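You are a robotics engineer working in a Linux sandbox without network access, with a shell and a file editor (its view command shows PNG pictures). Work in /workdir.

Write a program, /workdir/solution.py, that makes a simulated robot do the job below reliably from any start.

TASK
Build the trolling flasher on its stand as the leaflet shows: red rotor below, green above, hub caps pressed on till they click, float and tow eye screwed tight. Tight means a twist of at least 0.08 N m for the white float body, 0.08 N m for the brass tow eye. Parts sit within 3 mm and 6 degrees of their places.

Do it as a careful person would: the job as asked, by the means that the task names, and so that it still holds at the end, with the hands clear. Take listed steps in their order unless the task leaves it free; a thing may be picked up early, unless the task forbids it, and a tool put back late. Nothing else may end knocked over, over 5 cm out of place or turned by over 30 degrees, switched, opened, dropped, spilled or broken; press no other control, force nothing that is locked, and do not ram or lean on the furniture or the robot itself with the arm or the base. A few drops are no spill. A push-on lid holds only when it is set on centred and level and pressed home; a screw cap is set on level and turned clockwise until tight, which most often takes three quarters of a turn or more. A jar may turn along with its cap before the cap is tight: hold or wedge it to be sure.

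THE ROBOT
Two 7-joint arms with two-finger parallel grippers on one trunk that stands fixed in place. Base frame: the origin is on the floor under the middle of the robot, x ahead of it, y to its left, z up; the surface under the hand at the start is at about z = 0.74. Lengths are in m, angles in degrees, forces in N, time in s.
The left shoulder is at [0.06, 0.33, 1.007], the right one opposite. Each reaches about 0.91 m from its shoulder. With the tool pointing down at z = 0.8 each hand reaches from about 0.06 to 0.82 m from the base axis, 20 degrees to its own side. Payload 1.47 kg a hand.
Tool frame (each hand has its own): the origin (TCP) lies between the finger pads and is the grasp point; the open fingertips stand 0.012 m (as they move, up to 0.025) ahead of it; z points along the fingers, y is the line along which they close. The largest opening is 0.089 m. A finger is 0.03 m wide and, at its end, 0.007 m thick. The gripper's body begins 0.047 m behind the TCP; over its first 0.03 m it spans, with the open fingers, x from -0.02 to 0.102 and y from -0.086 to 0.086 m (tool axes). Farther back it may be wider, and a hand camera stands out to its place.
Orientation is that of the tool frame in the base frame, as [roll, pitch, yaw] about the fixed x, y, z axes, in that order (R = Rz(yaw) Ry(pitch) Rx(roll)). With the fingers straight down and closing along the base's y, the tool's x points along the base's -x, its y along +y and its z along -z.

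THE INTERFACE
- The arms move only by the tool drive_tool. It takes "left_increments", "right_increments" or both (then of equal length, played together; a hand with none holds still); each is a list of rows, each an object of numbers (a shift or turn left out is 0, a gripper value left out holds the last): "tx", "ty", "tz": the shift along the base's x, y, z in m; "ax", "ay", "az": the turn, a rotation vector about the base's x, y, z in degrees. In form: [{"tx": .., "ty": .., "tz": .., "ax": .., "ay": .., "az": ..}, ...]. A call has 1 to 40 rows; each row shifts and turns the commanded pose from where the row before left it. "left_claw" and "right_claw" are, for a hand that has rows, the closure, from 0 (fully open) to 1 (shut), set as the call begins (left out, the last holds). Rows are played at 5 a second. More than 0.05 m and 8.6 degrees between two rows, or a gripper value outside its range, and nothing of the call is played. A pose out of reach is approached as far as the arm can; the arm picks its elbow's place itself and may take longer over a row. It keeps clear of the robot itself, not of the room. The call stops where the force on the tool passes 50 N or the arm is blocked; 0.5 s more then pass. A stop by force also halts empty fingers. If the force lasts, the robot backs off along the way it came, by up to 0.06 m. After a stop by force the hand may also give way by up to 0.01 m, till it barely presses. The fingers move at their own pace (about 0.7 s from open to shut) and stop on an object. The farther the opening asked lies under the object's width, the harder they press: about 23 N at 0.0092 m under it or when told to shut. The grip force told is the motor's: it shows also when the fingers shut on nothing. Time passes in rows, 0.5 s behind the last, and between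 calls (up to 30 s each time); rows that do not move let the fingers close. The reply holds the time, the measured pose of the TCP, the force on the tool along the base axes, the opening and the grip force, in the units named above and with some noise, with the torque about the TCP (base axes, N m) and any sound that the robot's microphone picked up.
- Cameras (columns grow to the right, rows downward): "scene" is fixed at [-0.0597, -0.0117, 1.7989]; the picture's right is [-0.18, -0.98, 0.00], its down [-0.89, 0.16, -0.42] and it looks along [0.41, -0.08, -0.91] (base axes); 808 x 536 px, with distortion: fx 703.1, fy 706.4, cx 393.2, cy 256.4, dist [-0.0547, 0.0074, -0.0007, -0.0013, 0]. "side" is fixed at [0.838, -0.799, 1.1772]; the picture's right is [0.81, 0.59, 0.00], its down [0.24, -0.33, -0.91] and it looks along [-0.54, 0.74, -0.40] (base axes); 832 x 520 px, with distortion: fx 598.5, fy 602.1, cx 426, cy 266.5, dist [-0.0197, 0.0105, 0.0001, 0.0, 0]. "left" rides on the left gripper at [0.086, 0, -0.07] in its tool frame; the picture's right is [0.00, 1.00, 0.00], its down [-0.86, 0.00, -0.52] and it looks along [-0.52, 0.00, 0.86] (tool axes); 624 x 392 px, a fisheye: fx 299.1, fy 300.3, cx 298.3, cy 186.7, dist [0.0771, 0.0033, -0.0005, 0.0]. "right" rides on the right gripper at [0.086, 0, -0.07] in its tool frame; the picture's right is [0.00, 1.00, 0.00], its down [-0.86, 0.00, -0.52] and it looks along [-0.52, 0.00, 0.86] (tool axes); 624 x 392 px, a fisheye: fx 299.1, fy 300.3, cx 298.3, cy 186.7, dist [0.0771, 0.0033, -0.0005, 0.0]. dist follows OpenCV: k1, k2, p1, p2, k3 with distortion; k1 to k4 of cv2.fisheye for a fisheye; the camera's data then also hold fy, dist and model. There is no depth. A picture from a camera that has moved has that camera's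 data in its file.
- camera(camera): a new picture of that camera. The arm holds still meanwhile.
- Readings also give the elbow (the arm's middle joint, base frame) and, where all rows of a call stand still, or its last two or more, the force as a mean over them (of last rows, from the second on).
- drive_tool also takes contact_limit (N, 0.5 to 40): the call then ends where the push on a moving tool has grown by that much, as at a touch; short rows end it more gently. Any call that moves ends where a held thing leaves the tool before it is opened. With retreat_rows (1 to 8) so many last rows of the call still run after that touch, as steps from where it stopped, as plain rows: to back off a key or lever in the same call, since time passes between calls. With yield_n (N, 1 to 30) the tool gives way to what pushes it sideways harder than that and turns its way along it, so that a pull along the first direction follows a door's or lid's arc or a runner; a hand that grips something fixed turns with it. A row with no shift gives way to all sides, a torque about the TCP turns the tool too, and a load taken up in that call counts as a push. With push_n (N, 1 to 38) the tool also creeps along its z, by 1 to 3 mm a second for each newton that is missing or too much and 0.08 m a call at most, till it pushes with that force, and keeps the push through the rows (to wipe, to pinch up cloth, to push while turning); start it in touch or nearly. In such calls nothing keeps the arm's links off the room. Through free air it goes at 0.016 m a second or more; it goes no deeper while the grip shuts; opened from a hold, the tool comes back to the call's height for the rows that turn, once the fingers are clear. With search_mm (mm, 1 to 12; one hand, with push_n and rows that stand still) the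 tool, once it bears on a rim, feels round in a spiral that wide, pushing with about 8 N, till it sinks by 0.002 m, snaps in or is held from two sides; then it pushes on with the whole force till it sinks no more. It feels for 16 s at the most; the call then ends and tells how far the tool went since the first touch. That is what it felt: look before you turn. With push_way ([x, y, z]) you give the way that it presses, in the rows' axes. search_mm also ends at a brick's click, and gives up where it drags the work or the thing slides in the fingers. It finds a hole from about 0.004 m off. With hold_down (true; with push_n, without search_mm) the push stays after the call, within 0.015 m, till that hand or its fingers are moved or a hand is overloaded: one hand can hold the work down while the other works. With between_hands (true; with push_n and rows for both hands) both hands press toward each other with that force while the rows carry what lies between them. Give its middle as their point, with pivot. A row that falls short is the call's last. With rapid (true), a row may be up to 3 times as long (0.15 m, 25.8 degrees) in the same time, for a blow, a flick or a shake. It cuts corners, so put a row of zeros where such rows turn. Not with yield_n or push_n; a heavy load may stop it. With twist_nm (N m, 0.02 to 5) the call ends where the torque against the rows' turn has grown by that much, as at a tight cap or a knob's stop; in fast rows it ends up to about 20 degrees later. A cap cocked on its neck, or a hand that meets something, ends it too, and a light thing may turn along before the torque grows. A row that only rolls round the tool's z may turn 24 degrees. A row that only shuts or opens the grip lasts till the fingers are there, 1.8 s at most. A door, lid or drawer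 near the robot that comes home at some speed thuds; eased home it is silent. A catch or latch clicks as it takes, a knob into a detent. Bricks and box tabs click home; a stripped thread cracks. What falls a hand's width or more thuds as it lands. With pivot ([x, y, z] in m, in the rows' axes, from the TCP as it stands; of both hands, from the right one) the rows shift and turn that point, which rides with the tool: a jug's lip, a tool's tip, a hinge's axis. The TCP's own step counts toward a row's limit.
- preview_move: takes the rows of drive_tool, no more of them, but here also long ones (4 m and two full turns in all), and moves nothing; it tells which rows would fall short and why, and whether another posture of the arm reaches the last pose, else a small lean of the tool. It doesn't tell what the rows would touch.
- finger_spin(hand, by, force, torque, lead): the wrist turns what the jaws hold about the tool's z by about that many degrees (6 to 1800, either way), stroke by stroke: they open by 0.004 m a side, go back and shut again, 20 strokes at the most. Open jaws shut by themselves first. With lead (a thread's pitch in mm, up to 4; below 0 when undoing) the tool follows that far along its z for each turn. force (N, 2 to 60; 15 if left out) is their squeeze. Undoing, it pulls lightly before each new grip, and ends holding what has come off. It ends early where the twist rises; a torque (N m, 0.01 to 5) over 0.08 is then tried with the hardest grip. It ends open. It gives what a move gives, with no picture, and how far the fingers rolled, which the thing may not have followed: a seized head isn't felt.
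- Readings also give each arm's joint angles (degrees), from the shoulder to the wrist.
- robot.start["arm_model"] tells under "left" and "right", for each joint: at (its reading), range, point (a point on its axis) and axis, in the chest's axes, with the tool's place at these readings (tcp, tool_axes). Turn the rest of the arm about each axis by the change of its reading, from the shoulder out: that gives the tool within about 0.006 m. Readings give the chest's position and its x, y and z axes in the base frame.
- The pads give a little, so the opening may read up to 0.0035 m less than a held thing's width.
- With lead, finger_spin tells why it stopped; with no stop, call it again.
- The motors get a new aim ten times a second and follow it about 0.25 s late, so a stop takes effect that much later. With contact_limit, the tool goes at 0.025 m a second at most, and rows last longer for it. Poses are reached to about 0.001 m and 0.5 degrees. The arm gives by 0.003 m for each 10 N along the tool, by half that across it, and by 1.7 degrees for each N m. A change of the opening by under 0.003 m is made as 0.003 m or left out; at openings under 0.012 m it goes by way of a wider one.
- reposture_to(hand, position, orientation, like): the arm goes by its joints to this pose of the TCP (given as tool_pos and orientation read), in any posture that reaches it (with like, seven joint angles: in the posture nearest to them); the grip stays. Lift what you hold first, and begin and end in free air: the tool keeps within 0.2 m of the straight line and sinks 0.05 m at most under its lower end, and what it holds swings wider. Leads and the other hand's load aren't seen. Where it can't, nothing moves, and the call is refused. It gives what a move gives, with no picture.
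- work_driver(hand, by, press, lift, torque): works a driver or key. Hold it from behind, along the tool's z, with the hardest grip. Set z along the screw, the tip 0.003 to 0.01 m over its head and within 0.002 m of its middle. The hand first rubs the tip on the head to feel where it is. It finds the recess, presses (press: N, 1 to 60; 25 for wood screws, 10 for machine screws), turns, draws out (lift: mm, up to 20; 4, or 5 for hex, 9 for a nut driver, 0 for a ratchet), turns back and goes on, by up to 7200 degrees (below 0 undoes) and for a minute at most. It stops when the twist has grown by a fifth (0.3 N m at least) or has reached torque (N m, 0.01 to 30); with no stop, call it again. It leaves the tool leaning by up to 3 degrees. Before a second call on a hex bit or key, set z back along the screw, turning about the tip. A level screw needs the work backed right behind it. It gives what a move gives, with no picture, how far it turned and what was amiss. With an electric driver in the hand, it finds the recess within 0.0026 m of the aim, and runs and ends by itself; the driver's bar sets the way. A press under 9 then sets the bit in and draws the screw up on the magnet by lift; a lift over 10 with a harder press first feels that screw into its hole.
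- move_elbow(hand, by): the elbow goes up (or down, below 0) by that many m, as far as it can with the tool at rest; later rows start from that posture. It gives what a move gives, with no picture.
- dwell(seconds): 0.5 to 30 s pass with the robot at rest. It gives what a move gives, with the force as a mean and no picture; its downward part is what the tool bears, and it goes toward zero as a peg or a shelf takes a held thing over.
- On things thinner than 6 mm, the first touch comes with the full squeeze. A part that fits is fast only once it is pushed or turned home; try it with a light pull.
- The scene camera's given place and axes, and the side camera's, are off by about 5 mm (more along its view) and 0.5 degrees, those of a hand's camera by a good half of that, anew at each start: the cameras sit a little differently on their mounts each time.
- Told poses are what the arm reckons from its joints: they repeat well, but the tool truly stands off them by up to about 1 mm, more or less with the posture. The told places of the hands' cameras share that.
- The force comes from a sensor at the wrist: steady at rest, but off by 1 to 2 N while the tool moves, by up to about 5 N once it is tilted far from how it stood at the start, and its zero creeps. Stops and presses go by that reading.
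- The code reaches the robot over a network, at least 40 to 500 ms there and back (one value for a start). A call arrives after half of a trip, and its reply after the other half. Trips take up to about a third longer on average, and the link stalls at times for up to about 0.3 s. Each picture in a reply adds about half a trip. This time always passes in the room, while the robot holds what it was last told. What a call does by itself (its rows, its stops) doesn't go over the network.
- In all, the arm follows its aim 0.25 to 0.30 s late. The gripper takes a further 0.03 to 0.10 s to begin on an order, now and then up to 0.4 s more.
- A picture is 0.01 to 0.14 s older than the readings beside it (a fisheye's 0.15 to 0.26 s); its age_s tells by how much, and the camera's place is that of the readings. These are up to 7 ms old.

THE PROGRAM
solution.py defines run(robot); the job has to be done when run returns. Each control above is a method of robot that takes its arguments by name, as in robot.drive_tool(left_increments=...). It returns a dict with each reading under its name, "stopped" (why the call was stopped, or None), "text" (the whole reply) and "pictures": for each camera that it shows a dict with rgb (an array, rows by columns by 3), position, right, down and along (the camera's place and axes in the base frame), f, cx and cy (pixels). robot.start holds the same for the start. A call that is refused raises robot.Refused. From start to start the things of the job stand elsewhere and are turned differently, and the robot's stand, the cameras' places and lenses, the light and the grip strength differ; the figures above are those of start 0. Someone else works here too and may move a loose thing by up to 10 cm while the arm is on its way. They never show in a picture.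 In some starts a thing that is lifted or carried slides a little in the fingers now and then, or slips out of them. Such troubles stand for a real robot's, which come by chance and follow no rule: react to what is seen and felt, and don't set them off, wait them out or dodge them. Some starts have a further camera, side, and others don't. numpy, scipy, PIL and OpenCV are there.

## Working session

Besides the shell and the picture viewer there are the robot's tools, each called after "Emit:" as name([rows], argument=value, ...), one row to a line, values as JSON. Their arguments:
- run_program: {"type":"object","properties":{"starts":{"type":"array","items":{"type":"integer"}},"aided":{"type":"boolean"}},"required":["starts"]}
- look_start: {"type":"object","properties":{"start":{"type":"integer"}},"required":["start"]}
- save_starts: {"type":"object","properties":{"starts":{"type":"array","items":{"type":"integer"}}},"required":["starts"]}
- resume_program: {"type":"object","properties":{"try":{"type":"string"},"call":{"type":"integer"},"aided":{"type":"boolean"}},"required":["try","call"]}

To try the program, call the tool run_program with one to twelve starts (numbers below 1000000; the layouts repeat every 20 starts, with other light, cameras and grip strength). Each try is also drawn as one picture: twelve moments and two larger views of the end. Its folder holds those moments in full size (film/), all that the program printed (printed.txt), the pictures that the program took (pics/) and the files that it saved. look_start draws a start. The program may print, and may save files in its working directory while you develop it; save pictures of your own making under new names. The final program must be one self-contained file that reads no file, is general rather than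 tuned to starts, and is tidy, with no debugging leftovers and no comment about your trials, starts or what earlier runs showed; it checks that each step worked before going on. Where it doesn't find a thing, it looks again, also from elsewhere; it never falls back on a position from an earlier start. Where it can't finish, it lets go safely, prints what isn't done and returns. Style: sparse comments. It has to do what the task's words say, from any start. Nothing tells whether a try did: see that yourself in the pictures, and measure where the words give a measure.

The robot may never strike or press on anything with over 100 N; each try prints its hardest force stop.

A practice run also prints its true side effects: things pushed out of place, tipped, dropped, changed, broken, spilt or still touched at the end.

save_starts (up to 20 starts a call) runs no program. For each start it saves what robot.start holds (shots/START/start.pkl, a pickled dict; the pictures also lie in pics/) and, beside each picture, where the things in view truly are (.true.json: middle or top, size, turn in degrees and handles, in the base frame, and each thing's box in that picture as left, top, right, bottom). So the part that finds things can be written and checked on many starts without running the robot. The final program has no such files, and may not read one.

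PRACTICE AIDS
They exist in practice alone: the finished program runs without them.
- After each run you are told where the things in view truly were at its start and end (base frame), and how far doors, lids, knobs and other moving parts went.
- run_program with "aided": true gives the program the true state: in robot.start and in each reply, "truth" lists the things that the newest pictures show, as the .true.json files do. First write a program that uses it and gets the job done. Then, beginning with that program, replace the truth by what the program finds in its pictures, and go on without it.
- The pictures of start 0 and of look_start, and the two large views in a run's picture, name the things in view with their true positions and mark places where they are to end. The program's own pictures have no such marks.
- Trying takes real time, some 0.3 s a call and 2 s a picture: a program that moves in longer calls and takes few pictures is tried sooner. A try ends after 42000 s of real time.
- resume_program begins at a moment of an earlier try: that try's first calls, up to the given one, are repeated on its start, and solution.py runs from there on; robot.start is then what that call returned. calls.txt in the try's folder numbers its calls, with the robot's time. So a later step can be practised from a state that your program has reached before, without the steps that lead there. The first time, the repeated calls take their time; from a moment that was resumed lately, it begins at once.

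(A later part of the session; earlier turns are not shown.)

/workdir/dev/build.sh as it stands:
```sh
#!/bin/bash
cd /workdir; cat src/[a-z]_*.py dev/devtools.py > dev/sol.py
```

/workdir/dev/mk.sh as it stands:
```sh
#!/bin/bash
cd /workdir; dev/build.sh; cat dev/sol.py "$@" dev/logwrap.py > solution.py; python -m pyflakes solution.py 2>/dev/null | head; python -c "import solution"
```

```bash
cd /workdir; cat src/l_job.py
```

```text
# ----------------------------------------------------------------- the job

PARKS = [(0.42, 0.38, 0.97), (0.36, 0.45, 1.0), (0.3, 0.42, 1.08), (0.3, 0.6, 1.0), (0.15, 0.62, 1.08)]
IN_HAND = (3, 0.6, 3, 1.5, 8, 1.5)
SCREWED = ('float', 'eye')
# Twist (N m) at which a screwed part counts as tight, with a margin.
TIGHT = 0.12


def perch(x, y, z):
    return pointing_down(180, [x, y, z]) @ pose(turn(Y * 15))


def landmarks(shape, T):
    return apply(T, shape.cloud[::len(shape.cloud) // 30 + 1])


def borne_out(verdict, colours=0.7, edges=0.35):
    return verdict[1] > colours and verdict[2] > edges


def fit_held(hand, views, play):
    """The held part's pose, with the views' offsets. Where it does not fit at once, it has slid along the pads."""
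    kind, T, axes = hand.held, hand.T @ hand.grip, hand.T[:3, :3]
    pads = apply(hand.T, Z * 0.018)

    def fit(start):
        S, offsets = refine(kind.shape, start, views, (8, 4, 3, 2, 2), IN_HAND, axes, play, apply(inv(start), pads))
        return judge(kind.shape, S, views, offsets), unspun(kind, S, T), offsets

    best = fit(T)
    if not borne_out(best[0], 0.88, 0.6):
        slid = np.array([shifted(turned(T, turn(axes[:, 1] * a), pads), axes @ [x, 0, z] * MM)
                         for x, z, a in box(range(-12, 13, 4), range(-8, 17, 4), range(-48, 49, 12))])
        merits = rough_merit(kind, slid[:, :3, :3], slid[:, :3, :3] @ kind.core + slid[:, :3, 3], views)
        other = max((fit(S) for S in slid[np.argsort(-merits)[:4]]), key=lambda found: found[0][0])
        note('slid?', best[0][:3], other[0][:3], gap(other[1], T))
        if other[0][0] > best[0][0] + 0.08 * abs(best[0][0]) and other[0][2] > best[0][2]:
            best = other
    note('grip', hand.name, (apply(best[1] @ inv(T), pads) - pads) @ axes / MM, turn_of(best[1] @ inv(T)) @ axes, 'judge', *best[0][1:3], 'opening', hand.opening)
    if not borne_out(best[0], 0.6, 0.3):
        raise Setback(f'the {kind.name} is not to be made out in the fingers')
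    return best[1:]


def present_grasp(hand):
    return Grasps([(inv(hand.grip), hand.width, 0, True, 0)])


def over(hand, seat, height):
    """The tool's pose that holds the part at this height over the seat."""
    return shifted(seat, seat[:3, 2] * height) @ inv(hand.grip)


def height_over(hand, seat):
    return apply(inv(seat) @ hand.T, hand.grip[:3, 3])[2]


def moved_much(kind, A, B):
    return norm(apply(A, kind.core) - apply(B, kind.core)) > 3 * MM or gap(A, B)[1] > 6


class Job:
    def __init__(self, robot):
        self.rig = Rig(robot)
        self.hands = list(self.rig.hands.values())
        self.room, self.tower, self.loose = None, Tower(None), []
        self.surveys, self.surveyed, self.undone = 0, False, []
        self.setbacks, self.misses, self.offered, self.fastened = 0, [], False, False

    def bodies(self, but=None):
        return bodies_of(thing for thing in self.loose + self.tower.parts if thing is not but)

    def space(self, hand=None, but=None):
        return Space(self.room, self.bodies(but), [hand.other.stance()] if hand else [])

    # Moving about

    def follow(self, hand, goal):
        legs = self.space(hand).route(hand, goal)
        for T, q in legs or ():
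            if q is None:
                hand.glide(T)
            else:
                hand.reposture(T, q)
        return legs is not None

    def park(self, hand, stances=()):
        """Takes the hand out of the way of these stances of the other arm."""
        for x, y, z in PARKS:
            goal = perch(x, y * hand.side, z)
            q = hand.chain.posture(goal)
            if q is not None and Space(self.room, self.bodies(), stances).clearance(hand.stance(goal, q), 0.03) > 0.025:
                if gap(hand.T, goal)[0] < 0.01 or self.follow(hand, goal):
                    return

    def get_to(self, hand, goal):
        """Takes the hand to the goal if there is a way. The other makes way if it has to and holds nothing."""
        q = hand.chain.posture(goal)
        if q is None:
            return False
        there = hand.stance(goal, q)
        roomy = hand.other.held or Space(self.room, [], [hand.other.stance()]).from_others(there, 0.02) > 0.015
        if roomy and self.follow(hand, goal):
            return True
        if not hand.other.held:
            note('making way for', hand.name)
            self.park(hand.other, [there])
            if self.follow(hand, goal):
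                return True
        note('by way of the park', hand.name)
        self.park(hand, [hand.other.stance()])
        return self.follow(hand, goal)

    def travel(self, hand, goal):
        if not self.get_to(hand, goal):
            raise Setback(f'the {hand.name} hand has no free way')

    def open_up(self, hand):
        if hand.opening < OPEN - 2:
            for rise in (0, 0.02, 0.04, 0.07):
                T = shifted(hand.T, Z * rise)
                if self.space(hand).clearance(hand.stance(T, opening=OPEN), 0.005) > 0.004:
                    break
            if rise:
                self.travel(hand, T)
            hand.jaws(OPEN)

    # Looking

    def look_at(self, hand, points, bodies, others=None, **wishes):
        """Takes the hand to where its camera shows the points."""
        self.open_up(hand)
        space = Space(self.room, self.bodies(), [] if others is None else others)
        banned = []
        while len(banned) < 6:
            goal = plan_look(hand, points, space, bodies + self.room.fixtures, banned, **wishes)
            if goal is None:
                break
            if self.follow(hand, goal) if hand.other.held else self.get_to(hand, goal):
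                return
            note('viewpoint out of reach')
            banned.append(goal)
        raise Setback('there is no place to look from')

    def view(self, hand, but=None):
        view = hand.look()
        view.blockers = self.room.fixtures + self.bodies(but)
        for shape, T in self.bodies(but) + [(STAND, self.room.stand)]:
            view.claim(shape, T)
        return view

    def scene(self):
        picture = self.rig.robot.camera(camera='scene')['pictures']['scene']
        return View(picture, colour_cast([picture['rgb']]))

    def find_trays(self):
        views = []
        for x, y in ((0.42, 0.38), (0.48, 0.27), (0.35, 0.22)):
            for hand in self.hands:
                goal = perch(x, y * hand.side, 0.97)
                hand.reposture(goal, hand.chain.posture(goal))
                views += hand.tune([hand.look()])
            ground = Ground(views + [self.scene()])
            if len(ground.trays()) == 2:
                self.room = self.tower.room = Room(ground)
                self.room.trays = [(TRAY, T) for T in ground.trays()]
                return
        raise Setback('the trays are not to be seen')

    def survey(self):
        """Looks over the whole table for the trays, the stand and the parts that are still loose."""
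        if self.room is None:
            self.find_trays()
        views, spread = [], 1 + 0.25 * (self.surveys % 3)
        for hand, (_, tray) in zip(self.hands, self.room.trays):
            self.open_up(hand)
            own = []
            for x, y in ((-0.06, -0.15), (0.03, -0.15), (0.03, 0), (-0.06, 0), (-0.06, 0.15), (0.03, 0.15)):
                for z in (0.94, 0.98, 1.02):
                    goal = perch(*(tray[:2, 3] + spread * np.array([x, y * hand.side])), z)
                    q = hand.chain.posture(goal)
                    if q is not None and self.space().clearance(hand.stance(goal, q), 0.02) > 0.015 and self.get_to(hand, goal):
                        own.append(hand.look())
                        break
            views += hand.tune(own) if self.room.stand is None else own
        self.surveys += 1
        self.map_table(views)
        for view in views:
            view.blockers = self.room.fixtures + bodies_of(self.tower.parts)
            for shape, T in [(STAND, self.room.stand)] + bodies_of(self.tower.parts):
                view.claim(shape, T)
        things = find_things([kind for kind in KINDS.values() if self.tower.needs(kind)], views, self.room)
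        self.loose = [thing for thing in things if not self.tower.touches(thing.core)]
        self.surveyed = True
        note('survey', self.room.stand[:2, 3], heading(self.room.stand[:3, 0]), [(t.kind.name, (t.core * 1000).round().astype(int).tolist(), round(angle(t.T[:3, 2], Z)), round(t.merit)) for t in self.loose])

    def map_table(self, views):
        ground = Ground(views + [self.scene()])
        trays, stand = ground.trays(), ground.stand()
        if self.room.stand is None:
            if len(trays) < 2 or stand is None:
                raise Lost('the trays or the stand are not to be seen')
            self.room = self.tower.room = Room(ground)
            self.room.stand = fit_flat(STAND, stand, views, (0, 90))[1]
        elif stand is not None and gap(stand, self.room.stand)[0] > 0.01:
            yaw = wrap(heading(stand[:3, 0]) - heading(self.room.stand[:3, 0]), 180)
            stand = pose(turn(Z * yaw) @ self.room.stand[:3, :3], stand[:3, 3])
            fits = fit_flat(STAND, stand, views, (0, -90 * np.sign(yaw))), fit_flat(STAND, self.room.stand, views, (0,))
            self.tower.move(max(fits, key=lambda fit: fit[0])[1] @ inv(self.room.stand))
            note('stand refitted', fits[0][0], fits[1][0], self.room.stand[:2, 3])
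        if len(trays) == 2:
            self.room.fit_trays(trays, views)

    def two_views(self, points, but, rise):
        hand, views = self.hands[int(points[:, 1].mean() < self.room.stand[1, 3])], []
        for _ in range(2):
            side = views[0].eye - points.mean(0) if views else None
            self.look_at(hand, points, self.bodies(but), side=side, apart_by=45, rise=rise)
            views.append(self.view(hand, but))
        return views

    def missed(self, thing):
        return sum(norm(thing.core - place) < 0.015 for place in self.misses)

    def examine(self, thing, kind):
        """Measures a loose part from close by, and returns the views."""
        views = self.two_views(landmarks(thing.shape, thing.T), thing, 55)
        found = identify({kind, thing.kind}, thing.core, views, self.room, thing, kind.sort == 'eye' or self.missed(thing))
        note('examined', found.kind.name, found.lie, found.merit, 'moved', (found.core - thing.core) / MM, 'tilt', angle(thing.T[:3, 2], Z), angle(found.T[:3, 2], Z), *judge(found.shape, found.T, views)[1:3])
        show('examine ' + thing.kind.name, views, [(found.shape, found.T)], apply(found.T, found.shape.middle), max(0.025, found.shape.radius * 1.2))
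        if found.merit < 60:
            self.misses.append(thing.core)
            raise Lost(f'the {thing.kind.name} is not where it was')
        vars(thing).update(vars(found))
        return views

    def likely(self, kind):
        """The loose parts of a kind, or else those that it may have been mistaken for."""
        ranked = sorted(self.loose, key=lambda thing: -thing.merit / (1 + self.missed(thing)))
        own = [thing for thing in ranked if thing.kind is kind][:self.tower.needs(kind)]
        alike = [thing for thing in ranked if thing.kind.colour == kind.colour and thing not in own
                 and sum(other.kind is thing.kind for other in ranked) > self.tower.needs(thing.kind)]
        return own or alike

    # Taking a part

    def grasp(self, hand, kind, grasps, g, goal, bodies, anyhow=False):
        """Goes in from the standoff and shuts the fingers on the part."""
        width, start = grasps.width[g], backed(goal, (goal[:3, 3] - hand.T[:3, 3]) @ goal[:3, 2])
        space = Space(self.room, bodies)
        gape = max((GAPE, GAPE + 1, GAPE + 2), key=lambda gape: 0.2 * gape + min(
            space.of_bodies(gripper(backed(goal, back), width + 2 * gape)[:1], 0.005) / MM for back in (0, 0.01)))
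        hand.drive([start], width + 2 * gape, rest=1)
        hand.feel(goal, 0.005, 5)
        note('at grasp', (hand.T[:3, 3] - goal[:3, 3]) @ goal[:3, :3] / MM, hand.force, 'gape', gape)
        if gap(hand.T, goal)[0] < 2.5 * MM:
            hand.jaws(0)
            note('shut', hand.opening, 'of', width, hand.force, self.rig.reply[hand.name + '_grasp_force'])
            if hand.opening > 0.5 and (abs(hand.opening - width) < 2.5 or anyhow):
                hand.held, hand.grip, hand.width, hand.sets = kind, inv(grasps.T[g]), hand.opening, grasps.sets[g]
                return
            hand.jaws(max(width, hand.opening) + 2 * gape)
        hand.glide(start)
        raise Lost(f'the fingers missed the {kind.name}')

    def stand_off(self, hand, goal, width):
        """Takes the hand to the start of its way in, with the fingers as wide as there is room for."""
        goal = backed(goal, STANDOFF)
        q = hand.chain.posture(goal)
        if q is None:
            raise Setback(f'the {hand.name} arm does not reach')
        space = Space(self.room, self.bodies(), [hand.other.stance()] if hand.other.held else [])
        opening = next((o for o in (OPEN, 65, 45) if o > width + 2 * GAPE
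                        and space.clearance(hand.stance(goal, q, o), 0.008) > 0.007), width + 2 * GAPE)
        if opening < hand.opening - 2:
            hand.jaws(opening)
        self.travel(hand, goal)

    def holds(self, thing, grasps):
        places = twins(thing.kind, thing.T) if grasps is grasps_of(thing.kind) else np.array([thing.T])
        return {hand: Holds(hand, grasps, places, self.space(but=thing), False) for hand in self.hands}

    def pick(self, thing, views, plan):
        """Takes hold of a part as planned, after a last look at it."""
        kind, (_, hand, grasps, g, place, purpose) = thing.kind, plan
        goal = place @ grasps.T[g]
        note('plan', plan[0], hand.name, 'width', grasps.width[g], 'q', grasps.cost[g], 'lean', angle(goal[:3, 2], -Z), purpose, 'model' if grasps is grasps_of(kind) else 'rough')
        hand.tried.append(goal)
        self.stand_off(hand, goal, grasps.width[g])
        view = self.view(hand, thing)
        if thing.lie == 'built':
            view.claimed[:] = 0
        T, offsets = refine(kind.shape, thing.T, [view] + views, (5, 3, 2, 2), SLACKS[thing.lie], play=0.8)
        T = unspun(kind, shifted(T, offsets[0]), thing.T)
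        verdict = judge(kind.shape, T, [view])
        note('last look', (apply(T, kind.core) - thing.core) / MM, gap(T, thing.T)[1], *verdict[1:3])
        show('last look', [view], [(kind.shape, T)], thing.core)
        self.misses.append(thing.core)
        if not borne_out(verdict, 0.65, 0.3):
            raise Lost(f'the {kind.name} has been moved')
        self.grasp(hand, kind, grasps, g, T @ inv(thing.T) @ goal, self.bodies(thing) + [(kind.shape, T)], purpose == 'move')
        self.loose.remove(thing)
        return hand

    def lift(self, hand):
        """Raises the held part off what it lies on, or off the rod."""
        low = apply(hand.T @ hand.grip, hand.held.shape.vertices)[:, 2].min()
< truncated lines 310-356 >
...it is held')
        g = found[1]
        note('hand over', found[0], 'width', grasps.width[g], 'q', grasps.cost[g], 'at', place[:3, 3])
        self.open_up(taker)
        self.travel(giver, place @ inv(giver.grip))
        self.stand_off(taker, giver.T @ giver.grip @ grasps.T[g], grasps.width[g])
        views, before = [taker.look(), giver.look()], giver.T @ giver.grip
        T, offsets = fit_held(giver, views, 0.8)
        show('hand over', views, [(kind.shape, T)], apply(T, kind.core), 0.04)
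        giver.grip = inv(giver.T) @ shifted(T, offsets[1])
        if moved_much(kind, giver.T @ giver.grip, before) and taking_over(inv(giver.grip), giver.width, ends[taker], g) is None:
            raise Setback(f'the {kind.name} has slid in the fingers')
        T = shifted(T, offsets[0])
        self.grasp(taker, kind, grasps, g, T @ grasps.T[g], [(kind.shape, T)] + gripper(T @ inv(giver.grip), giver.opening))
        giver.let_go()
        giver.glide(backed(giver.order, STANDOFF))

    # Setting it on

    def seat_for(self, hand, seats):
        """The seat on which the hand can set its part as it holds it, or None."""
        found = hand.sets and Holds(hand, present_grasp(hand), seats, self.space(), True).exact(0)
        return found[1] if found else None

    def sight(self, views, loose, known=None):
        """Finds the tower in the views, and lines them up with the first. Returns how far off its model is."""
        F = pose(None, [*self.room.stand[:2, 3], self.tower.top()])
        shape, rest = self.tower.landmark(F)
        for view in views:
            view.blockers = rest + loose

        def fit(start, reaches, slack):
            T, offsets = refine(shape, start, views, reaches, slack, play=1.0, pivot=np.zeros(3))
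            return judge(shape, T, views, offsets), T, offsets

        if known is None:
            wide = (10, 5, 3, 2, 2), (4, 4, 1, 1, 1, 8)
            best = fit(F, *wide)
            if self.tower.spins() and not borne_out(best[0], 0.85, 0.62):
                other = max((fit(F @ pose(turn(Z * a)), *wide) for a in (-36, -24, -12, 12, 24, 36)), key=lambda found: found[0][0])
                note('spun?', best[0][:3], other[0][:3], turn_of(other[1]))
                best = other if other[0][2] > best[0][2] + 0.04 else best
        else:
            best = fit(known @ F, (5, 3, 2, 2), (1.5, 1.5, 0.5, 1, 1, 8))
        verdict, T, offsets = best
        note('sight', (T[:3, 3] + offsets[0] - F[:3, 3]) / MM, turn_of(T), 'apart', (offsets[1] - offsets[0]) / MM, *verdict[1:3])
        if not borne_out(verdict, 0.62, 0.3):
            show('no tower', views, [(shape, T)], F[:3, 3], 0.06)
            raise Lost('the stand is not as it was')
        T = shifted(T, offsets[0])
        for view, offset in zip(views, offsets):
            view.trim = offsets[0] - offset
            view.T, view.blockers = shifted(view.T, view.trim), rest + [(shape, T)]
        return T @ inv(F)

    def aim(self, hand, known=None):
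        """Measures the held part and the tower against each other. Returns the sighting and its views."""
        views = [hand.look(), hand.other.look()]
        D = self.sight(views, [(hand.held.shape, hand.T @ hand.grip)], known)
        hand.grip = inv(hand.T) @ fit_held(hand, views, 0.25)[0]
        show('aim ' + hand.held.name, views, [(hand.held.shape, hand.T @ hand.grip), views[0].blockers[-1]], apply(hand.T, hand.grip[:3, 3]), 0.035, 360)
        return D, views

    def watch(self, hand, seat):
        """Takes the other hand to where it sees the part go in, out of the way of all that follows."""
        entry, T = self.tower.entry(), seat @ inv(hand.grip)
        mouth = apply(seat, Z * entry)
        poses = [shifted(T, Z * h) for h in np.linspace(0, entry + 0.035, 3 + int(entry / 0.02))]
        if hand.held.sort in SCREWED:
            poses += [turned(shifted(T, Z * h), turn(Z * a), mouth) for h in (0, 0.03) for a in range(-135, 91, 45) if a]
        self.look_at(hand.other, mouth + box((-0.005, 0.005), (-0.005, 0.005), (0, 0.004, 0.009)),
                     bodies_of(self.tower.parts) + gripper(shifted(T, Z * (entry + 0.004)), hand.width),
                     [hand.stance(S, opening=hand.width + 2 * LEEWAY) for S in poses],
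                     side=apply(hand.T, MOUNT[:3, 3]) - mouth, rise=30)

    def set_on(self, hand, nominal):
        kind, entry, grip = hand.held, self.tower.entry(), hand.grip
        self.offered = True
        self.travel(hand, over(hand, nominal, entry + 0.022))
        self.watch(hand, nominal)
        D, _ = self.aim(hand)
        if gap(D @ nominal, nominal)[0] > 0.007 or kind.sort == 'vane' and abs(heading(D[:3, 0])) > 6:
            self.tower.follow(D)
            raise Setback('the tower has shifted')
        if moved_much(kind, grip, hand.grip) and self.seat_for(hand, np.array([nominal])) is None:
            raise Setback(f'the {kind.name} has slid in the fingers')
        for _ in range(3):
            hand.glide(over(hand, D @ nominal, entry + 0.005))
            D, views = self.aim(hand, D)
            if self.insert(hand, D @ nominal):
                break
            hand.glide(shifted(hand.order, Z * (entry + 0.005 - height_over(hand, D @ nominal))))
        else:
            raise Setback(f'the {kind.name} does not go in')
        self.finish(hand, kind, D @ nominal)
        later = [hand.look(), hand.other.look()]
        for view, before in zip(later, views):
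            view.T, view.blockers = shifted(view.T, before.trim), before.blockers
        T = self.find_on_tower(later, [D @ nominal], [0])
        if T is None or not self.accept(T, D):
            self.tower.follow(D)
            raise (Lost if T is None else Setback)(f'the {kind.name} is not in its place')

    def insert(self, hand, seat):
        """Lowers the part onto its seat, feeling for the way in where it catches. Tells whether it went in."""
        kind, entry, down = hand.held, self.tower.entry(), -seat[:3, 2]
        near = entry - 0.003 if kind.sort in SCREWED else 0.004 if kind.sort == 'cap' else 0.002
        hand.glide(over(hand, seat, entry + 0.003))
        note('before descent', apply(inv(seat) @ hand.T, hand.grip[:3, 3]) / MM, 'entry', entry / MM, 'lean', angle(hand.T[:3, 2], -Z))
        mouth = over(hand, seat, max(entry - 0.008, 0))
        hand.drive(line(hand.order, mouth, 0.0015) + line(mouth, over(hand, seat, -0.002), 0.003), contact_limit=6)
        note('down', apply(inv(seat) @ hand.T, hand.grip[:3, 3]) / MM, hand.force)
        if height_over(hand, seat) > near:
            hand.drive([], rest=2, push_n=6, search_mm=3, push_way=down.tolist())
            note('searched', apply(inv(seat) @ hand.T, hand.grip[:3, 3]) / MM, hand.force)
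            hand.feel(shifted(hand.order, down * (height_over(hand, seat) + 0.002)), 0.003, 6)
            note('down again', apply(inv(seat) @ hand.T, hand.grip[:3, 3]) / MM, hand.force)
        if height_over(hand, seat) > entry - 0.003:
            return False
        if height_over(hand, seat) > near:
            note('loosening')
            hand.let_go()
            if kind.sort == 'cap':
                hand.feel(over(hand, seat, 0.001), 0.003, 6)
                hand.jaws(0)
                hand.held = kind
        return True

    def finish(self, hand, kind, seat):
        """Presses a cap on or screws a part tight, lets go and draws back."""
        if kind.sort == 'cap':
            self.fastened = self.press(hand, seat[:3, 2])
        if kind.sort in SCREWED:
            self.fastened = self.screw(hand, seat[:3, 2])
        hand.let_go(hand.width + 2 * LEEWAY)
        hand.glide(shifted(hand.order, seat[:3, 2] * 0.035))

    def press(self, hand, axis):
        self.rig.sounds = ''
        for limit in (22, 31, 40):
            hand.feel(shifted(hand.order, axis * -0.036), 0.001, limit)
            note('pressed', limit, hand.T[:3, 3] / MM, self.rig.sounds)
            if 'snap' in self.rig.sounds or 'click' in self.rig.sounds:
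                return True
        return False

    def screw(self, hand, axis):
        """Turns the part clockwise, by half a turn with each grip. Tells whether it became tight."""
        kind, start, centre = hand.held, hand.order, apply(hand.order, hand.grip[:3, 3])

        def at(a, sunk=0.0015):
            return shifted(turned(start, turn(axis * -a), centre), axis * -sunk)

        def reached():
            return -turn_of(hand.order @ inv(start)) @ axis

        for stroke in range(10):
            idle = hand.moment @ axis
            if hand.drive([at(a) for a in np.arange(reached() + 3, 91, 3)], twist_nm=0.05):
                for _ in range(10):
                    stopped = hand.drive([at(reached() + a) for a in range(1, 5)], rest=2, twist_nm=TIGHT)
                    note('tightening', reached(), hand.moment @ axis - idle, hand.force, hand.opening)
                    if stopped or hand.moment @ axis - idle > TIGHT:
                        return True
            note('stroke', stroke, reached(), hand.moment @ axis - idle, hand.force, hand.opening, hand.T[:3, 3] / MM)
            hand.let_go(38 if kind.sort == 'eye' else 14)
            if hand.drive([at(a, 0) for a in np.linspace(reached(), reached() - 180, 23)]):
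                raise Setback(f'the {hand.name} arm was held up')
            hand.jaws(0)
            hand.held = kind
        return False

    # Checking

    def find_on_tower(self, views, seats, heights):
        """The pose of the next part, if the views show it on or over one of the seats."""
        kind, fits = self.tower.wanted, []
        for seat, height in itertools.product(seats, heights):
            for spin in range(0, 180, 30) if kind.sort == 'eye' else [0]:
                T = seat @ pose(turn(Z * spin), Z * height)
                for reaches in (8, 4, 3), (2, 2):
                    T, offsets = refine(kind.shape, T, views, reaches, (2, 2, 4, 4, 4, 15), play=0.4, pivot=np.zeros(3))
                    T = best_spin(kind, T, views) if kind.sort == 'hub' and reaches[0] > 2 else T
                fits.append((judge(kind.shape, T, views, offsets), T, seat))
        verdict, T, seat = max(fits, key=lambda fit: fit[0][0])
        note('on tower', kind.name, (inv(seat) @ T)[:3, 3] / MM, turn_of(inv(seat) @ T), *verdict[1:3])
        show('placed ' + kind.name, views, [(kind.shape, T), views[0].blockers[-1]], apply(seat, Z * 0.01), 0.04, 360)
        return T if borne_out(verdict, 0.72, 0.45) else None

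    def accept(self, T, D):
        """Counts the next part as built if it sits, and is fast where it has to be."""
        kind = self.tower.wanted
        seat = min(self.tower.seats(), key=lambda seat: sum(gap(D @ seat, T)))
        slack = kind.sort in ('cap', *SCREWED) and not self.fastened
        if not sits(kind, T, D @ seat) or slack and self.setbacks < 4:
            return False
        self.undone += [f'making the {kind.name} fast'] * slack
        spin = heading((inv(D) @ T @ inv(seat))[:3, 0]) if kind.sort in ('hub', 'eye') else 0
        self.tower.parts.append(Thing(kind, seat @ pose(turn(Z * spin))))
        self.tower.follow(D)
        self.loose = [thing for thing in self.loose if not self.tower.touches(thing.core)]
        self.setbacks, self.misses, self.offered, self.fastened = 0, [], False, False
        for hand in self.hands:
            hand.tried = []
        return True

    def mend(self, ends):
        """After a setback, looks whether the next part is on the tower already, and goes on from there."""
        kind, seats, entry = self.tower.wanted, self.tower.seats(), self.tower.entry()
        seats = seats if kind.sort == 'vane' else seats[:1]
        self.loose = [thing for thing in self.loose if thing.lie != 'built']
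        views = self.two_views(np.vstack([apply(T, box((-0.01, 0.01), (-0.01, 0.01), (0.005, 0.012))) for T in seats]), None, 35)
        for view in views:
            view.claimed[:] = 0
        D = self.sight(views, [(kind.shape, seats[0])] * (kind.sort != 'vane'))
        T = self.find_on_tower(views, D @ seats, np.arange(0, entry + 0.002, 0.007))
        if T is None:
            self.tower.follow(D)
        elif not self.accept(T, D):
            thing = Thing(kind, T, 'built')
            self.loose = [thing] + [other for other in self.loose if norm(other.core - thing.core) > 0.012]
            plan = plan_fetch(self.holds(thing, grasps_of(kind)), ends)
            if not plan:
                raise Lost(f'the {kind.name} is stuck on the tower')
            hand = self.pick(thing, views, plan)
            if kind.sort in ('cap', *SCREWED) and plan.purpose == 'set' and height_over(hand, D @ seats[0]) < entry - 0.003:
                self.finish(hand, kind, D @ seats[0])
                raise Setback(f'the {kind.name} had to be fastened again')
            self.lift(hand)
        return T is not None

    # The whole of it

    def advance(self):
        """Takes the next part one stage further."""
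        hand = next((hand for hand in self.hands if hand.held), None)
        if hand and (not self.surveyed or self.setbacks - hand.since > 1):
            return self.put_down(hand)
        if not self.surveyed:
            return self.survey()
        checkpoint(self)
        seat = hand and self.seat_for(hand, self.tower.seats())
        if seat is not None:
            return self.set_on(hand, seat)
        grasps = grasps_of(self.tower.wanted)
        ends = {hand: Holds(hand, grasps, self.tower.seats(), self.space(), True) for hand in self.hands}
        if hand:
            return self.hand_over(hand, ends)
        if not (self.offered and self.mend(ends)):
            self.fetch(ends)
        for hand in self.hands:
            hand.since = self.setbacks

    def withdraw(self, hand):
        for move in (self.put_down, self.park) if hand.held else (self.park,):
            try:
                move(hand)
            except (Setback, self.rig.robot.Refused):
                if hand.held:
                    hand.held = None
                    hand.feel(shifted(hand.order, Z * -0.3), 0.01, 4)
                    hand.let_go()

    def build(self):
        trouble = None
        while len(self.tower.parts) < len(STEPS) and self.setbacks < 9:
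            try:
                self.advance()
            except (Setback, self.rig.robot.Refused) as setback:
                note('SETBACK', type(setback).__name__, setback)
                trouble, self.setbacks = setback, self.setbacks + 1
                self.surveyed &= not isinstance(setback, Lost)
        for hand in self.hands if self.room else ():
            self.withdraw(hand)
        if len(self.tower.parts) < len(STEPS):
            self.undone.append(', '.join(name for name, _ in STEPS[len(self.tower.parts):]) + f' ({trouble})')
        print('Not done: ' + '; '.join(self.undone) if self.undone else 'The flasher is built.')


def run(robot):
    resumed(Job, robot).build()
```

```bash
cd /workdir; sed -n 252,310p src/l_job.py; cat tmp/o1 | head -40
```

```text
        space = Space(self.room, bodies)
        gape = max((GAPE, GAPE + 1, GAPE + 2), key=lambda gape: 0.2 * gape + min(
            space.of_bodies(gripper(backed(goal, back), width + 2 * gape)[:1], 0.005) / MM for back in (0, 0.01)))
        hand.drive([start], width + 2 * gape, rest=1)
        hand.feel(goal, 0.005, 5)
        note('at grasp', (hand.T[:3, 3] - goal[:3, 3]) @ goal[:3, :3] / MM, hand.force, 'gape', gape)
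        if gap(hand.T, goal)[0] < 2.5 * MM:
            hand.jaws(0)
            note('shut', hand.opening, 'of', width, hand.force, self.rig.reply[hand.name + '_grasp_force'])
            if hand.opening > 0.5 and (abs(hand.opening - width) < 2.5 or anyhow):
                hand.held, hand.grip, hand.width, hand.sets = kind, inv(grasps.T[g]), hand.opening, grasps.sets[g]
                return
            hand.jaws(max(width, hand.opening) + 2 * gape)
        hand.glide(start)
        raise Lost(f'the fingers missed the {kind.name}')

    def stand_off(self, hand, goal, width):
        """Takes the hand to the start of its way in, with the fingers as wide as there is room for."""
        goal = backed(goal, STANDOFF)
        q = hand.chain.posture(goal)
        if q is None:
            raise Setback(f'the {hand.name} arm does not reach')
        space = Space(self.room, self.bodies(), [hand.other.stance()] if hand.other.held else [])
        opening = next((o for o in (OPEN, 65, 45) if o > width + 2 * GAPE
                        and space.clearance(hand.stance(goal, q, o), 0.008) > 0.007), width + 2 * GAPE)
        if opening < hand.opening - 2:
            hand.jaws(opening)
        self.travel(hand, goal)

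    def holds(self, thing, grasps):
        places = twins(thing.kind, thing.T) if grasps is grasps_of(thing.kind) else np.array([thing.T])
        return {hand: Holds(hand, grasps, places, self.space(but=thing), False) for hand in self.hands}

    def pick(self, thing, views, plan):
        """Takes hold of a part as planned, after a last look at it."""
        kind, (_, hand, grasps, g, place, purpose) = thing.kind, plan
        goal = place @ grasps.T[g]
        note('plan', plan[0], hand.name, 'width', grasps.width[g], 'q', grasps.cost[g], 'lean', angle(goal[:3, 2], -Z), purpose, 'model' if grasps is grasps_of(kind) else 'rough')
        hand.tried.append(goal)
        self.stand_off(hand, goal, grasps.width[g])
        view = self.view(hand, thing)
        if thing.lie == 'built':
            view.claimed[:] = 0
        T, offsets = refine(kind.shape, thing.T, [view] + views, (5, 3, 2, 2), SLACKS[thing.lie], play=0.8)
        T = unspun(kind, shifted(T, offsets[0]), thing.T)
        verdict = judge(kind.shape, T, [view])
        note('last look', (apply(T, kind.core) - thing.core) / MM, gap(T, thing.T)[1], *verdict[1:3])
        show('last look', [view], [(kind.shape, T)], thing.core)
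        self.misses.append(thing.core)
        if not borne_out(verdict, 0.65, 0.3):
            raise Lost(f'the {kind.name} has been moved')
        self.grasp(hand, kind, grasps, g, T @ inv(thing.T) @ goal, self.bodies(thing) + [(kind.shape, T)], purpose == 'move')
        self.loose.remove(thing)
        return hand

    def lift(self, hand):
        """Raises the held part off what it lies on, or off the rod."""
        low = apply(hand.T @ hand.grip, hand.held.shape.vertices)[:, 2].min()
        threaded = self.tower.parts and norm((hand.T @ hand.grip - self.room.stand)[:2, 3]) < 0.008
start 13   HIT 165 left rows -0.8
The flasher is built.
  sim 795 calls 581 pics 178 cpu 101
[172 t207 c31] SETBACK Setback the red vane had to be moved into the open
[532 t700 c95] SETBACK Setback the eye had to be moved into the open
start 1   HIT 75 left rows -0.8
  HIT 75 left rows -2.9
  HIT 75 left rows -5.0
  HIT 76 left rows -3.0
The flasher is built.
  sim 827 calls 604 pics 180 cpu 105
[480 t637 c178] SETBACK Lost the fingers missed the green cap
[556 t738 c197] SETBACK Setback the eye had to be moved into the open
start 5 Not done: eye (the eye had to be moved into the open)
  sim 979 calls 692 pics 197 cpu 170
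[460 t634 c284] SETBACK Setback the green vane had to be moved into the open
[571 t786 c306] SETBACK Setback the eye had to be moved into the open
[586 t808 c314] SETBACK Setback the eye had to be moved into the open
[601 t830 c323] SETBACK Setback the eye had to be moved into the open
[616 t851 c333] SETBACK Setback the eye had to be moved into the open
[631 t875 c341] SETBACK Setback the eye had to be moved into the open
[646 t899 c350] SETBACK Setback the eye had to be moved into the open
[661 t924 c359] SETBACK Setback the eye had to be moved into the open
[676 t949 c369] SETBACK Setback the eye had to be moved into the open
[691 t975 c377] SETBACK Setback the eye had to be moved into the open
```

```bash
cd /workdir; cat src/i_hand.py; cat dev/logwrap.py
```

```text
OPEN = 88.9
STILL = [{}]


class Setback(Exception):
    """Something went wrong that another attempt may mend."""


class Lost(Setback):
    """Things no longer lie where they were seen."""


def line(A, B, step, degrees=6.0):
    far, turned_by = gap(A, B)
    count = max(1, math.ceil(max(far / step, turned_by / degrees) - 1e-6))
    return [between(A, B, (k + 1) / count) for k in range(count)]


def backed(T, distance):
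    return shifted(T, -distance * T[:3, 2])


class Hand:
    """One arm with its gripper and camera. Openings are in mm."""

    def __init__(self, rig, name, chain):
        self.rig, self.name, self.chain = rig, name, chain
        self.side = 1 if name == 'left' else -1
        self.mount, self.cast, self.bias = MOUNT, 0.0, np.zeros(3)
        self.held = self.grip = self.width = self.sets = self.sent = None
        self.tried, self.since = [], 0

    def read(self, reply):
        R = Rotation.from_euler('xyz', reply[self.name + '_orientation'], degrees=True).as_matrix()
        self.told = pose(R, reply[self.name + '_tool_pos'])
        self.q = np.array(reply[self.name + '_joint angles'])
        self.opening = reply[self.name + '_opening'] / MM
        self.force = np.array(reply[self.name + '_wrist_force'])
        self.moment = np.array(reply[self.name + '_moment'])

    @property
    def T(self):
        """The tool's pose, as its camera's data have it."""
        return shifted(self.told, self.bias)

    @property
    def order(self):
        """The pose that the arm has been told to keep. Rows count from here."""
        return shifted(self.sent, self.bias)

    @property
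    def other(self):
        return self.rig.hands[OTHER[self.name]]

    @property
    def load(self):
        """The held part, as a list of (shape, pose in the tool frame)."""
        return [(self.held.shape, self.grip)] if self.held else []

    def stance(self, T=None, q=None, opening=None):
        return Stance(self.chain, self.T if T is None else T, self.q if q is None else q,
                      self.opening if opening is None else opening, self.load)

    def call(self, name, path, **arguments):
        """Makes a call that moves along the path. Returns why it was stopped, if it was."""
        stopped = self.rig.call(name, **arguments)['stopped'] or ''
        if stopped: note('stopped', self.name, stopped[:150], self.force, self.moment)
        if "row's line" in stopped:
            fine = path[:1] + [S for A, B in itertools.pairwise(path) for S in line(A, B, 0.3 * MM, 0.3)]
            self.sent = shifted(min(fine, key=lambda S: np.dot(gap(S, self.T), (1 / MM, 1))), -self.bias)
        else:
            self.sent = self.told if stopped or 'push_n' in arguments else shifted(path[-1], -self.bias)
        for hand in (self, self.other):
            if hand.held and (hand.opening < min(hand.width / 3, 1) or hand is self and 'left the' in stopped):
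                kind, hand.held = hand.held, None
                raise Lost(f'the {kind.name} slipped out of the fingers')
        return stopped

    def drive(self, poses, opening=None, rest=0, **options):
        """Goes through the poses. Returns why it was stopped, if it was."""
        poses = [self.order, *poses]
        rows = [dict(zip(('tx', 'ty', 'tz', 'ax', 'ay', 'az'), np.r_[B[:3, 3] - A[:3, 3], turn_of(B @ inv(A))].tolist()))
                for A, B in itertools.pairwise(poses)] + STILL * rest
        poses += poses[-1:] * rest
        if opening is not None:
            options[self.name + '_claw'] = float(np.clip(1 - opening / OPEN, 0, 1))
        for k in range(0, len(rows), 40):
            stopped = self.call('drive_tool', poses[k:k + 41], **{self.name + '_increments': rows[k:k + 40]}, **options)
            if stopped:
                return stopped
        return ''

    def feel(self, goal, step, limit):
        """A straight move that ends at a touch. Tells whether there was one."""
        return bool(self.drive(line(self.order, goal, step), contact_limit=limit))

    def glide(self, goal):
        """A straight move through free air."""
        for leeway in (0.002, 0.006):
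            if self.drive(line(self.order, goal, 0.025, 8)):
                break
            if gap(self.T, goal)[0] < leeway:
                return
            note('glide off', (self.T[:3, 3] - goal[:3, 3]) / MM, self.force)
            self.sent = self.told
        raise Lost(f'the {self.name} arm was held up')

    def jaws(self, opening):
        self.drive([], opening, rest=1)

    def let_go(self, opening=None):
        self.held = None
        self.jaws(opening or max(self.width, self.opening) + 2 * LEEWAY)

    def reposture(self, T, q):
        """Goes to the posture by the joints. Where the robot declines, rows take it along the same way."""
        angles = Rotation.from_matrix(T[:3, :3]).as_euler('xyz', degrees=True).tolist()
        for share in (0.25, 0.33, 0.5, 1):
            try:
                stopped = self.call('reposture_to', [T], hand=self.name, position=(T[:3, 3] - self.bias).tolist(),
                                    orientation=angles, like=q.tolist())
                break
            except self.rig.robot.Refused:
                note('reposture refused', share, self.q, q)
                steps = np.linspace(self.q, self.q + share * (q - self.q), 8)
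                poses = self.chain.forward(steps)[0]
                poses[:, :3, 3] += self.order[:3, 3] - poses[0, :3, 3]
                stopped = self.drive([S for A, B in itertools.pairwise(poses) for S in line(A, B, 0.025, 7)])
                if stopped:
                    break
        if np.abs(self.q - q).max() > 12: note('posture off', self.q, q)
        if stopped or gap(self.T, T)[0] > 0.01:
            self.sent = self.told
            raise Setback(f'the {self.name} arm was held up')

    def look(self):
        view = View(self.rig.robot.camera(camera=self.name)['pictures'][self.name], self.cast)
        view.tool = view.T @ inv(MOUNT)
        self.bias = view.tool[:3, 3] - self.told[:3, 3]
        view.T = view.tool @ self.mount
        view.hands = gripper(view.tool, self.opening + 0.8)[:2] + gripper(self.other.T, self.other.opening + 0.8)
        return view

    def tune(self, views):
        """Learns the camera's place and colours from some of its views with open fingers, and corrects these."""
        self.mount, self.cast = calibrate(views, self.opening + 0.8), colour_cast([view.rgb for view in views])
        for view in views:
            view.T, view.cast = view.tool @ self.mount, self.cast
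        return views


class Rig:
    def __init__(self, robot):
        self.robot, start = robot, robot.start
        chest = pose(Rotation.from_matrix(np.array(start['chest axes']).T).as_matrix(), start['chest position'])
        self.hands = {name: Hand(self, name, Chain(start['arm_model'][name], chest)) for name in HANDS}
        self.sounds = ''
        for hand in self.hands.values():
            hand.read(start)
            hand.sent = hand.told

    def call(self, name, **arguments):
        self.reply = reply = getattr(self.robot, name)(**arguments)
        self.sounds += str(reply.get('heard', ''))
        if 'heard' in reply: note('heard', reply['heard'])
        for hand in self.hands.values():
            hand.read(reply)
        return reply


# --------------------------------------------------------- keeping clear

# Straight moves by which a hand gets into free air: back along its fingers, out to its own side, and up.
WAYS_OUT = np.array([(0, 0, 0), (0, 0, 3), (4, 0, 0), (0, 0, 7), (9, 0, 0), (0, 7, 2), (0, 0, 12), (8, 0, 8), (3, 13, 5),
                     (0, 0, 18)]) / 100
BALL_SIDES = unit([[0, 0, -1], [0.87, 0, -0.5], [0, 1, -0.1], [0.7, 0.7, -0.2], [0, -1, -0.3]])


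def apart(these, those, reach):
    """Least distance between two lists of (shape, pose), up to `reach`."""
    if not those:
        return reach
    middles, radii = np.array([apply(T, s.middle) for s, T in those]), np.array([s.radius for s, _ in those])
    for shape, T in these:
        back = inv(T)
        outside = np.linalg.norm(np.maximum(np.abs(apply(back, middles) - shape.middle) - shape.half, 0), axis=1)
        for k in np.flatnonzero(outside < radii + reach):
            other, S = those[k][0], back @ those[k][1]
            reach = other.nearest(apply(inv(S), shape.vertices), shape.nearest(apply(S, other.cloud), reach))
    return reach


class Stance:
    """The room that an arm takes up, with its gripper and what that holds."""

    def __init__(self, chain, T, q, opening, load=()):
        self.bodies = gripper(T, opening) + [(shape, T @ grip) for shape, grip in load]
        self.balls = chain.balls(q)


class Space:
    """What a hand has to keep clear of: the room, some bodies, and stances of the other arm."""

    def __init__(self, room, bodies, others=()):
        self.room, self.bodies, self.others = room, bodies, others

    def of_points(self, points, reach=0.004):
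        flat = points.reshape(-1, 3)
        d, low, high = self.room.distance(flat), flat.min(0), flat.max(0)
        for shape, T in self.bodies:
            middle = apply(T, shape.middle)
            if norm(middle - np.clip(middle, low, high)) < shape.radius + reach:
                local = apply(inv(T), flat)
                near = (np.abs(local - shape.middle) < shape.half + reach).all(1)
                d[near] = np.minimum(d[near], shape.distance(local[near]))
        return d.reshape(points.shape[:-1])

    def of_bodies(self, bodies, reach):
        for shape, T in bodies:
            reach = min(reach, self.room.distance(apply(T, shape.cloud)).min())
        return apart(bodies, self.bodies, reach) if reach > -MM else reach

    def of_arms(self, stance, reach):
        points = stance.balls[ARM_BALLS, None] + (BALL_RADII[ARM_BALLS, None, None] + 0.01) * BALL_SIDES
        reach = min(reach, self.room.above(points).min())
        for other in self.others:
            gaps = np.linalg.norm(stance.balls[:, None] - other.balls, axis=2) - BALL_RADII[:, None] - BALL_RADII
            reach = min(reach, gaps[ARM_BALLS[:, None] | ARM_BALLS].min())
        return reach

    def from_others(self, stance, reach):
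        reach = self.of_arms(stance, reach)
        for other in self.others:
            reach = apart(stance.bodies, other.bodies, reach + 0.006) - 0.006 if reach > -MM else reach
        return reach

    def clearance(self, stance, reach=0.012):
        reach = self.from_others(stance, reach)
        return self.of_bodies(stance.bodies, reach) if reach > -MM else reach

    def open_spots(self):
        """The places on the table or a tray, one for each hand, with the most level room round them."""
        middle = self.room.stand[:3, 3]
        spots = middle + box(np.arange(-0.25, 0.1, 0.015), np.arange(-0.45, 0.46, 0.015), (0, 0.012))
        spots = spots[(spots[:, 0] > 0.28) & (np.abs(spots[:, 1] - middle[1]) > 0.13)]
        level, room = np.ones(len(spots), bool), -0.06 * np.linalg.norm(spots - middle, axis=1)
        for radius in np.arange(0.01, 0.085, 0.01):
            ring = spots[level, None] + lathe((radius, 0.006), sides=20)
            level[level] = ((np.abs(self.of_points(ring, 0.007) - 0.006) < MM) & self.room.allows(ring)).all(1)
            room += 0.01 * level
            if not level.any():
                break
        return [spots[np.where((spots[:, 1] > middle[1]) == left, room, -1).argmax()] for left in (True, False)]

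    def route(self, hand, goal):
        """Legs to the goal: (pose, None) for a straight move, (pose, joint angles) for a move by the joints."""
        ends = hand.T, goal
        ways = np.array([[shifted(backed(T, back), [0, out * hand.side, up]) for back, out, up in WAYS_OUT] for T in ends])
        qs, costs = (a.reshape(2, len(WAYS_OUT), -1) for a in hand.chain.solve(ways.reshape(-1, 4, 4)))
        usable = np.isfinite(costs[..., 0]) & (np.abs(qs - qs[:, :1]).max(2) < 60)
        if not usable[1, 0]:
            return None
        qs[0], usable[0, 0] = hand.q + qs[0] - qs[0, 0], True
        margins = [self.clearance(hand.stance(T, q)) for T, q in zip(ends, qs[:, 0])]
        if margins[1] < MM:
            return None

        def straight(P, Q, q, margin):
            return all(self.clearance(hand.stance(T, q)) > margin for T in line(P, Q, 0.012))

        @functools.cache
        def leads_out(end, k):
            return (self.clearance(hand.stance(ways[end, k], qs[end, k])) > 0.01
                    and straight(ends[end], ways[end, k], qs[end, k], min(margins[end], 0.005) - MM))

        def swung(qa, qb):
            count = int(np.abs((qb - qa) * [1, 1, 1, 1, 0.6, 0.6, 0.4]).max() / 2.5) + 3
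            steps = np.linspace(qa, qb, count)
            poses = hand.chain.forward(steps)[0]
            points = poses[:, :3, 3]
            stray = np.linalg.norm(points - np.linspace(points[0], points[-1], count), axis=1).max()
            if stray > 0.18 or points[:, 2].min() < points[[0, -1], 2].min() - 0.04:
                return False
            order = np.argsort(np.arange(1, count - 1) * 0.618 % 1) + 1
            return all(self.clearance(hand.stance(poses[k], steps[k])) > 0.009 for k in order)

        far, turned_by = gap(*ends)
        if far < 0.3 * MM and turned_by < 0.3:
            return []
        if (far < 0.08 and turned_by < 30 and np.abs(hand.q - qs[1, 0]).max() < 45
                and straight(*ends, qs[1, 0], min(margins) - 2 * MM)):
            return [(goal, None)]
        detours = np.where(usable, np.linalg.norm(WAYS_OUT, axis=1) + 0.06 * WAYS_OUT.any(1), np.inf)
        for a, b in sorted(itertools.product(*map(np.flatnonzero, usable)), key=lambda k: detours[0, k[0]] + detours[1, k[1]]):
            if leads_out(0, a) and leads_out(1, b) and swung(qs[0, a], qs[1, b]):
                return [(ways[0, a], None)] * bool(a) + [(ways[1, b], qs[1, b])] + [(goal, None)] * bool(b)
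        return None



# ---- development only


class _Logged:
    def __init__(self, robot):
        self.robot, self.Refused, self.start = robot, robot.Refused, robot.start
        self.file = open('log.pkl', 'wb')
        self.n = 0
        self.keep('start', {}, robot.start)

    def keep(self, name, args, reply):
        if isinstance(reply, dict):
            reply = dict(reply)
            if 'pictures' in reply:
                reply['pictures'] = {k: {a: b for a, b in v.items() if a != 'rgb'} for k, v in reply['pictures'].items()}
        _pickle.dump((name, args, reply, _time.process_time()), self.file)
        self.file.flush()

    def __getattr__(self, name):
        def call(**args):
            try:
                reply = getattr(self.robot, name)(**args)
            except self.robot.Refused as e:
                self.keep(name, args, str(e))
                self.n += 1
                raise
            self.keep(name, args, reply)
            self.n += 1
            if isinstance(reply, dict) and 'time' in reply:
                _state['time'] = reply['time']
            _state['n'] = self.n
            return reply
        return call


_run = run


def run(robot):
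    _state['file'] = 'notes.txt'
    try:
        _run(_Logged(robot))
    except Exception:
        note(_tb.format_exc())
        print(_tb.format_exc()[-700:])
    import resource
    print('cpu', round(_time.process_time()), 'calls', _state['n'], 'MB', resource.getrusage(0).ru_maxrss // 1024)
```

```bash
cd /workdir; rm -f tmp/resume.txt; dev/mk.sh; cp -r src tmp/src_c6; pgrep -af "python" | head; free -m
```

```text
               total        used        free      shared  buff/cache   available
Mem:            3984         369        3525          13         314        3615
Swap:              0           0           0
```

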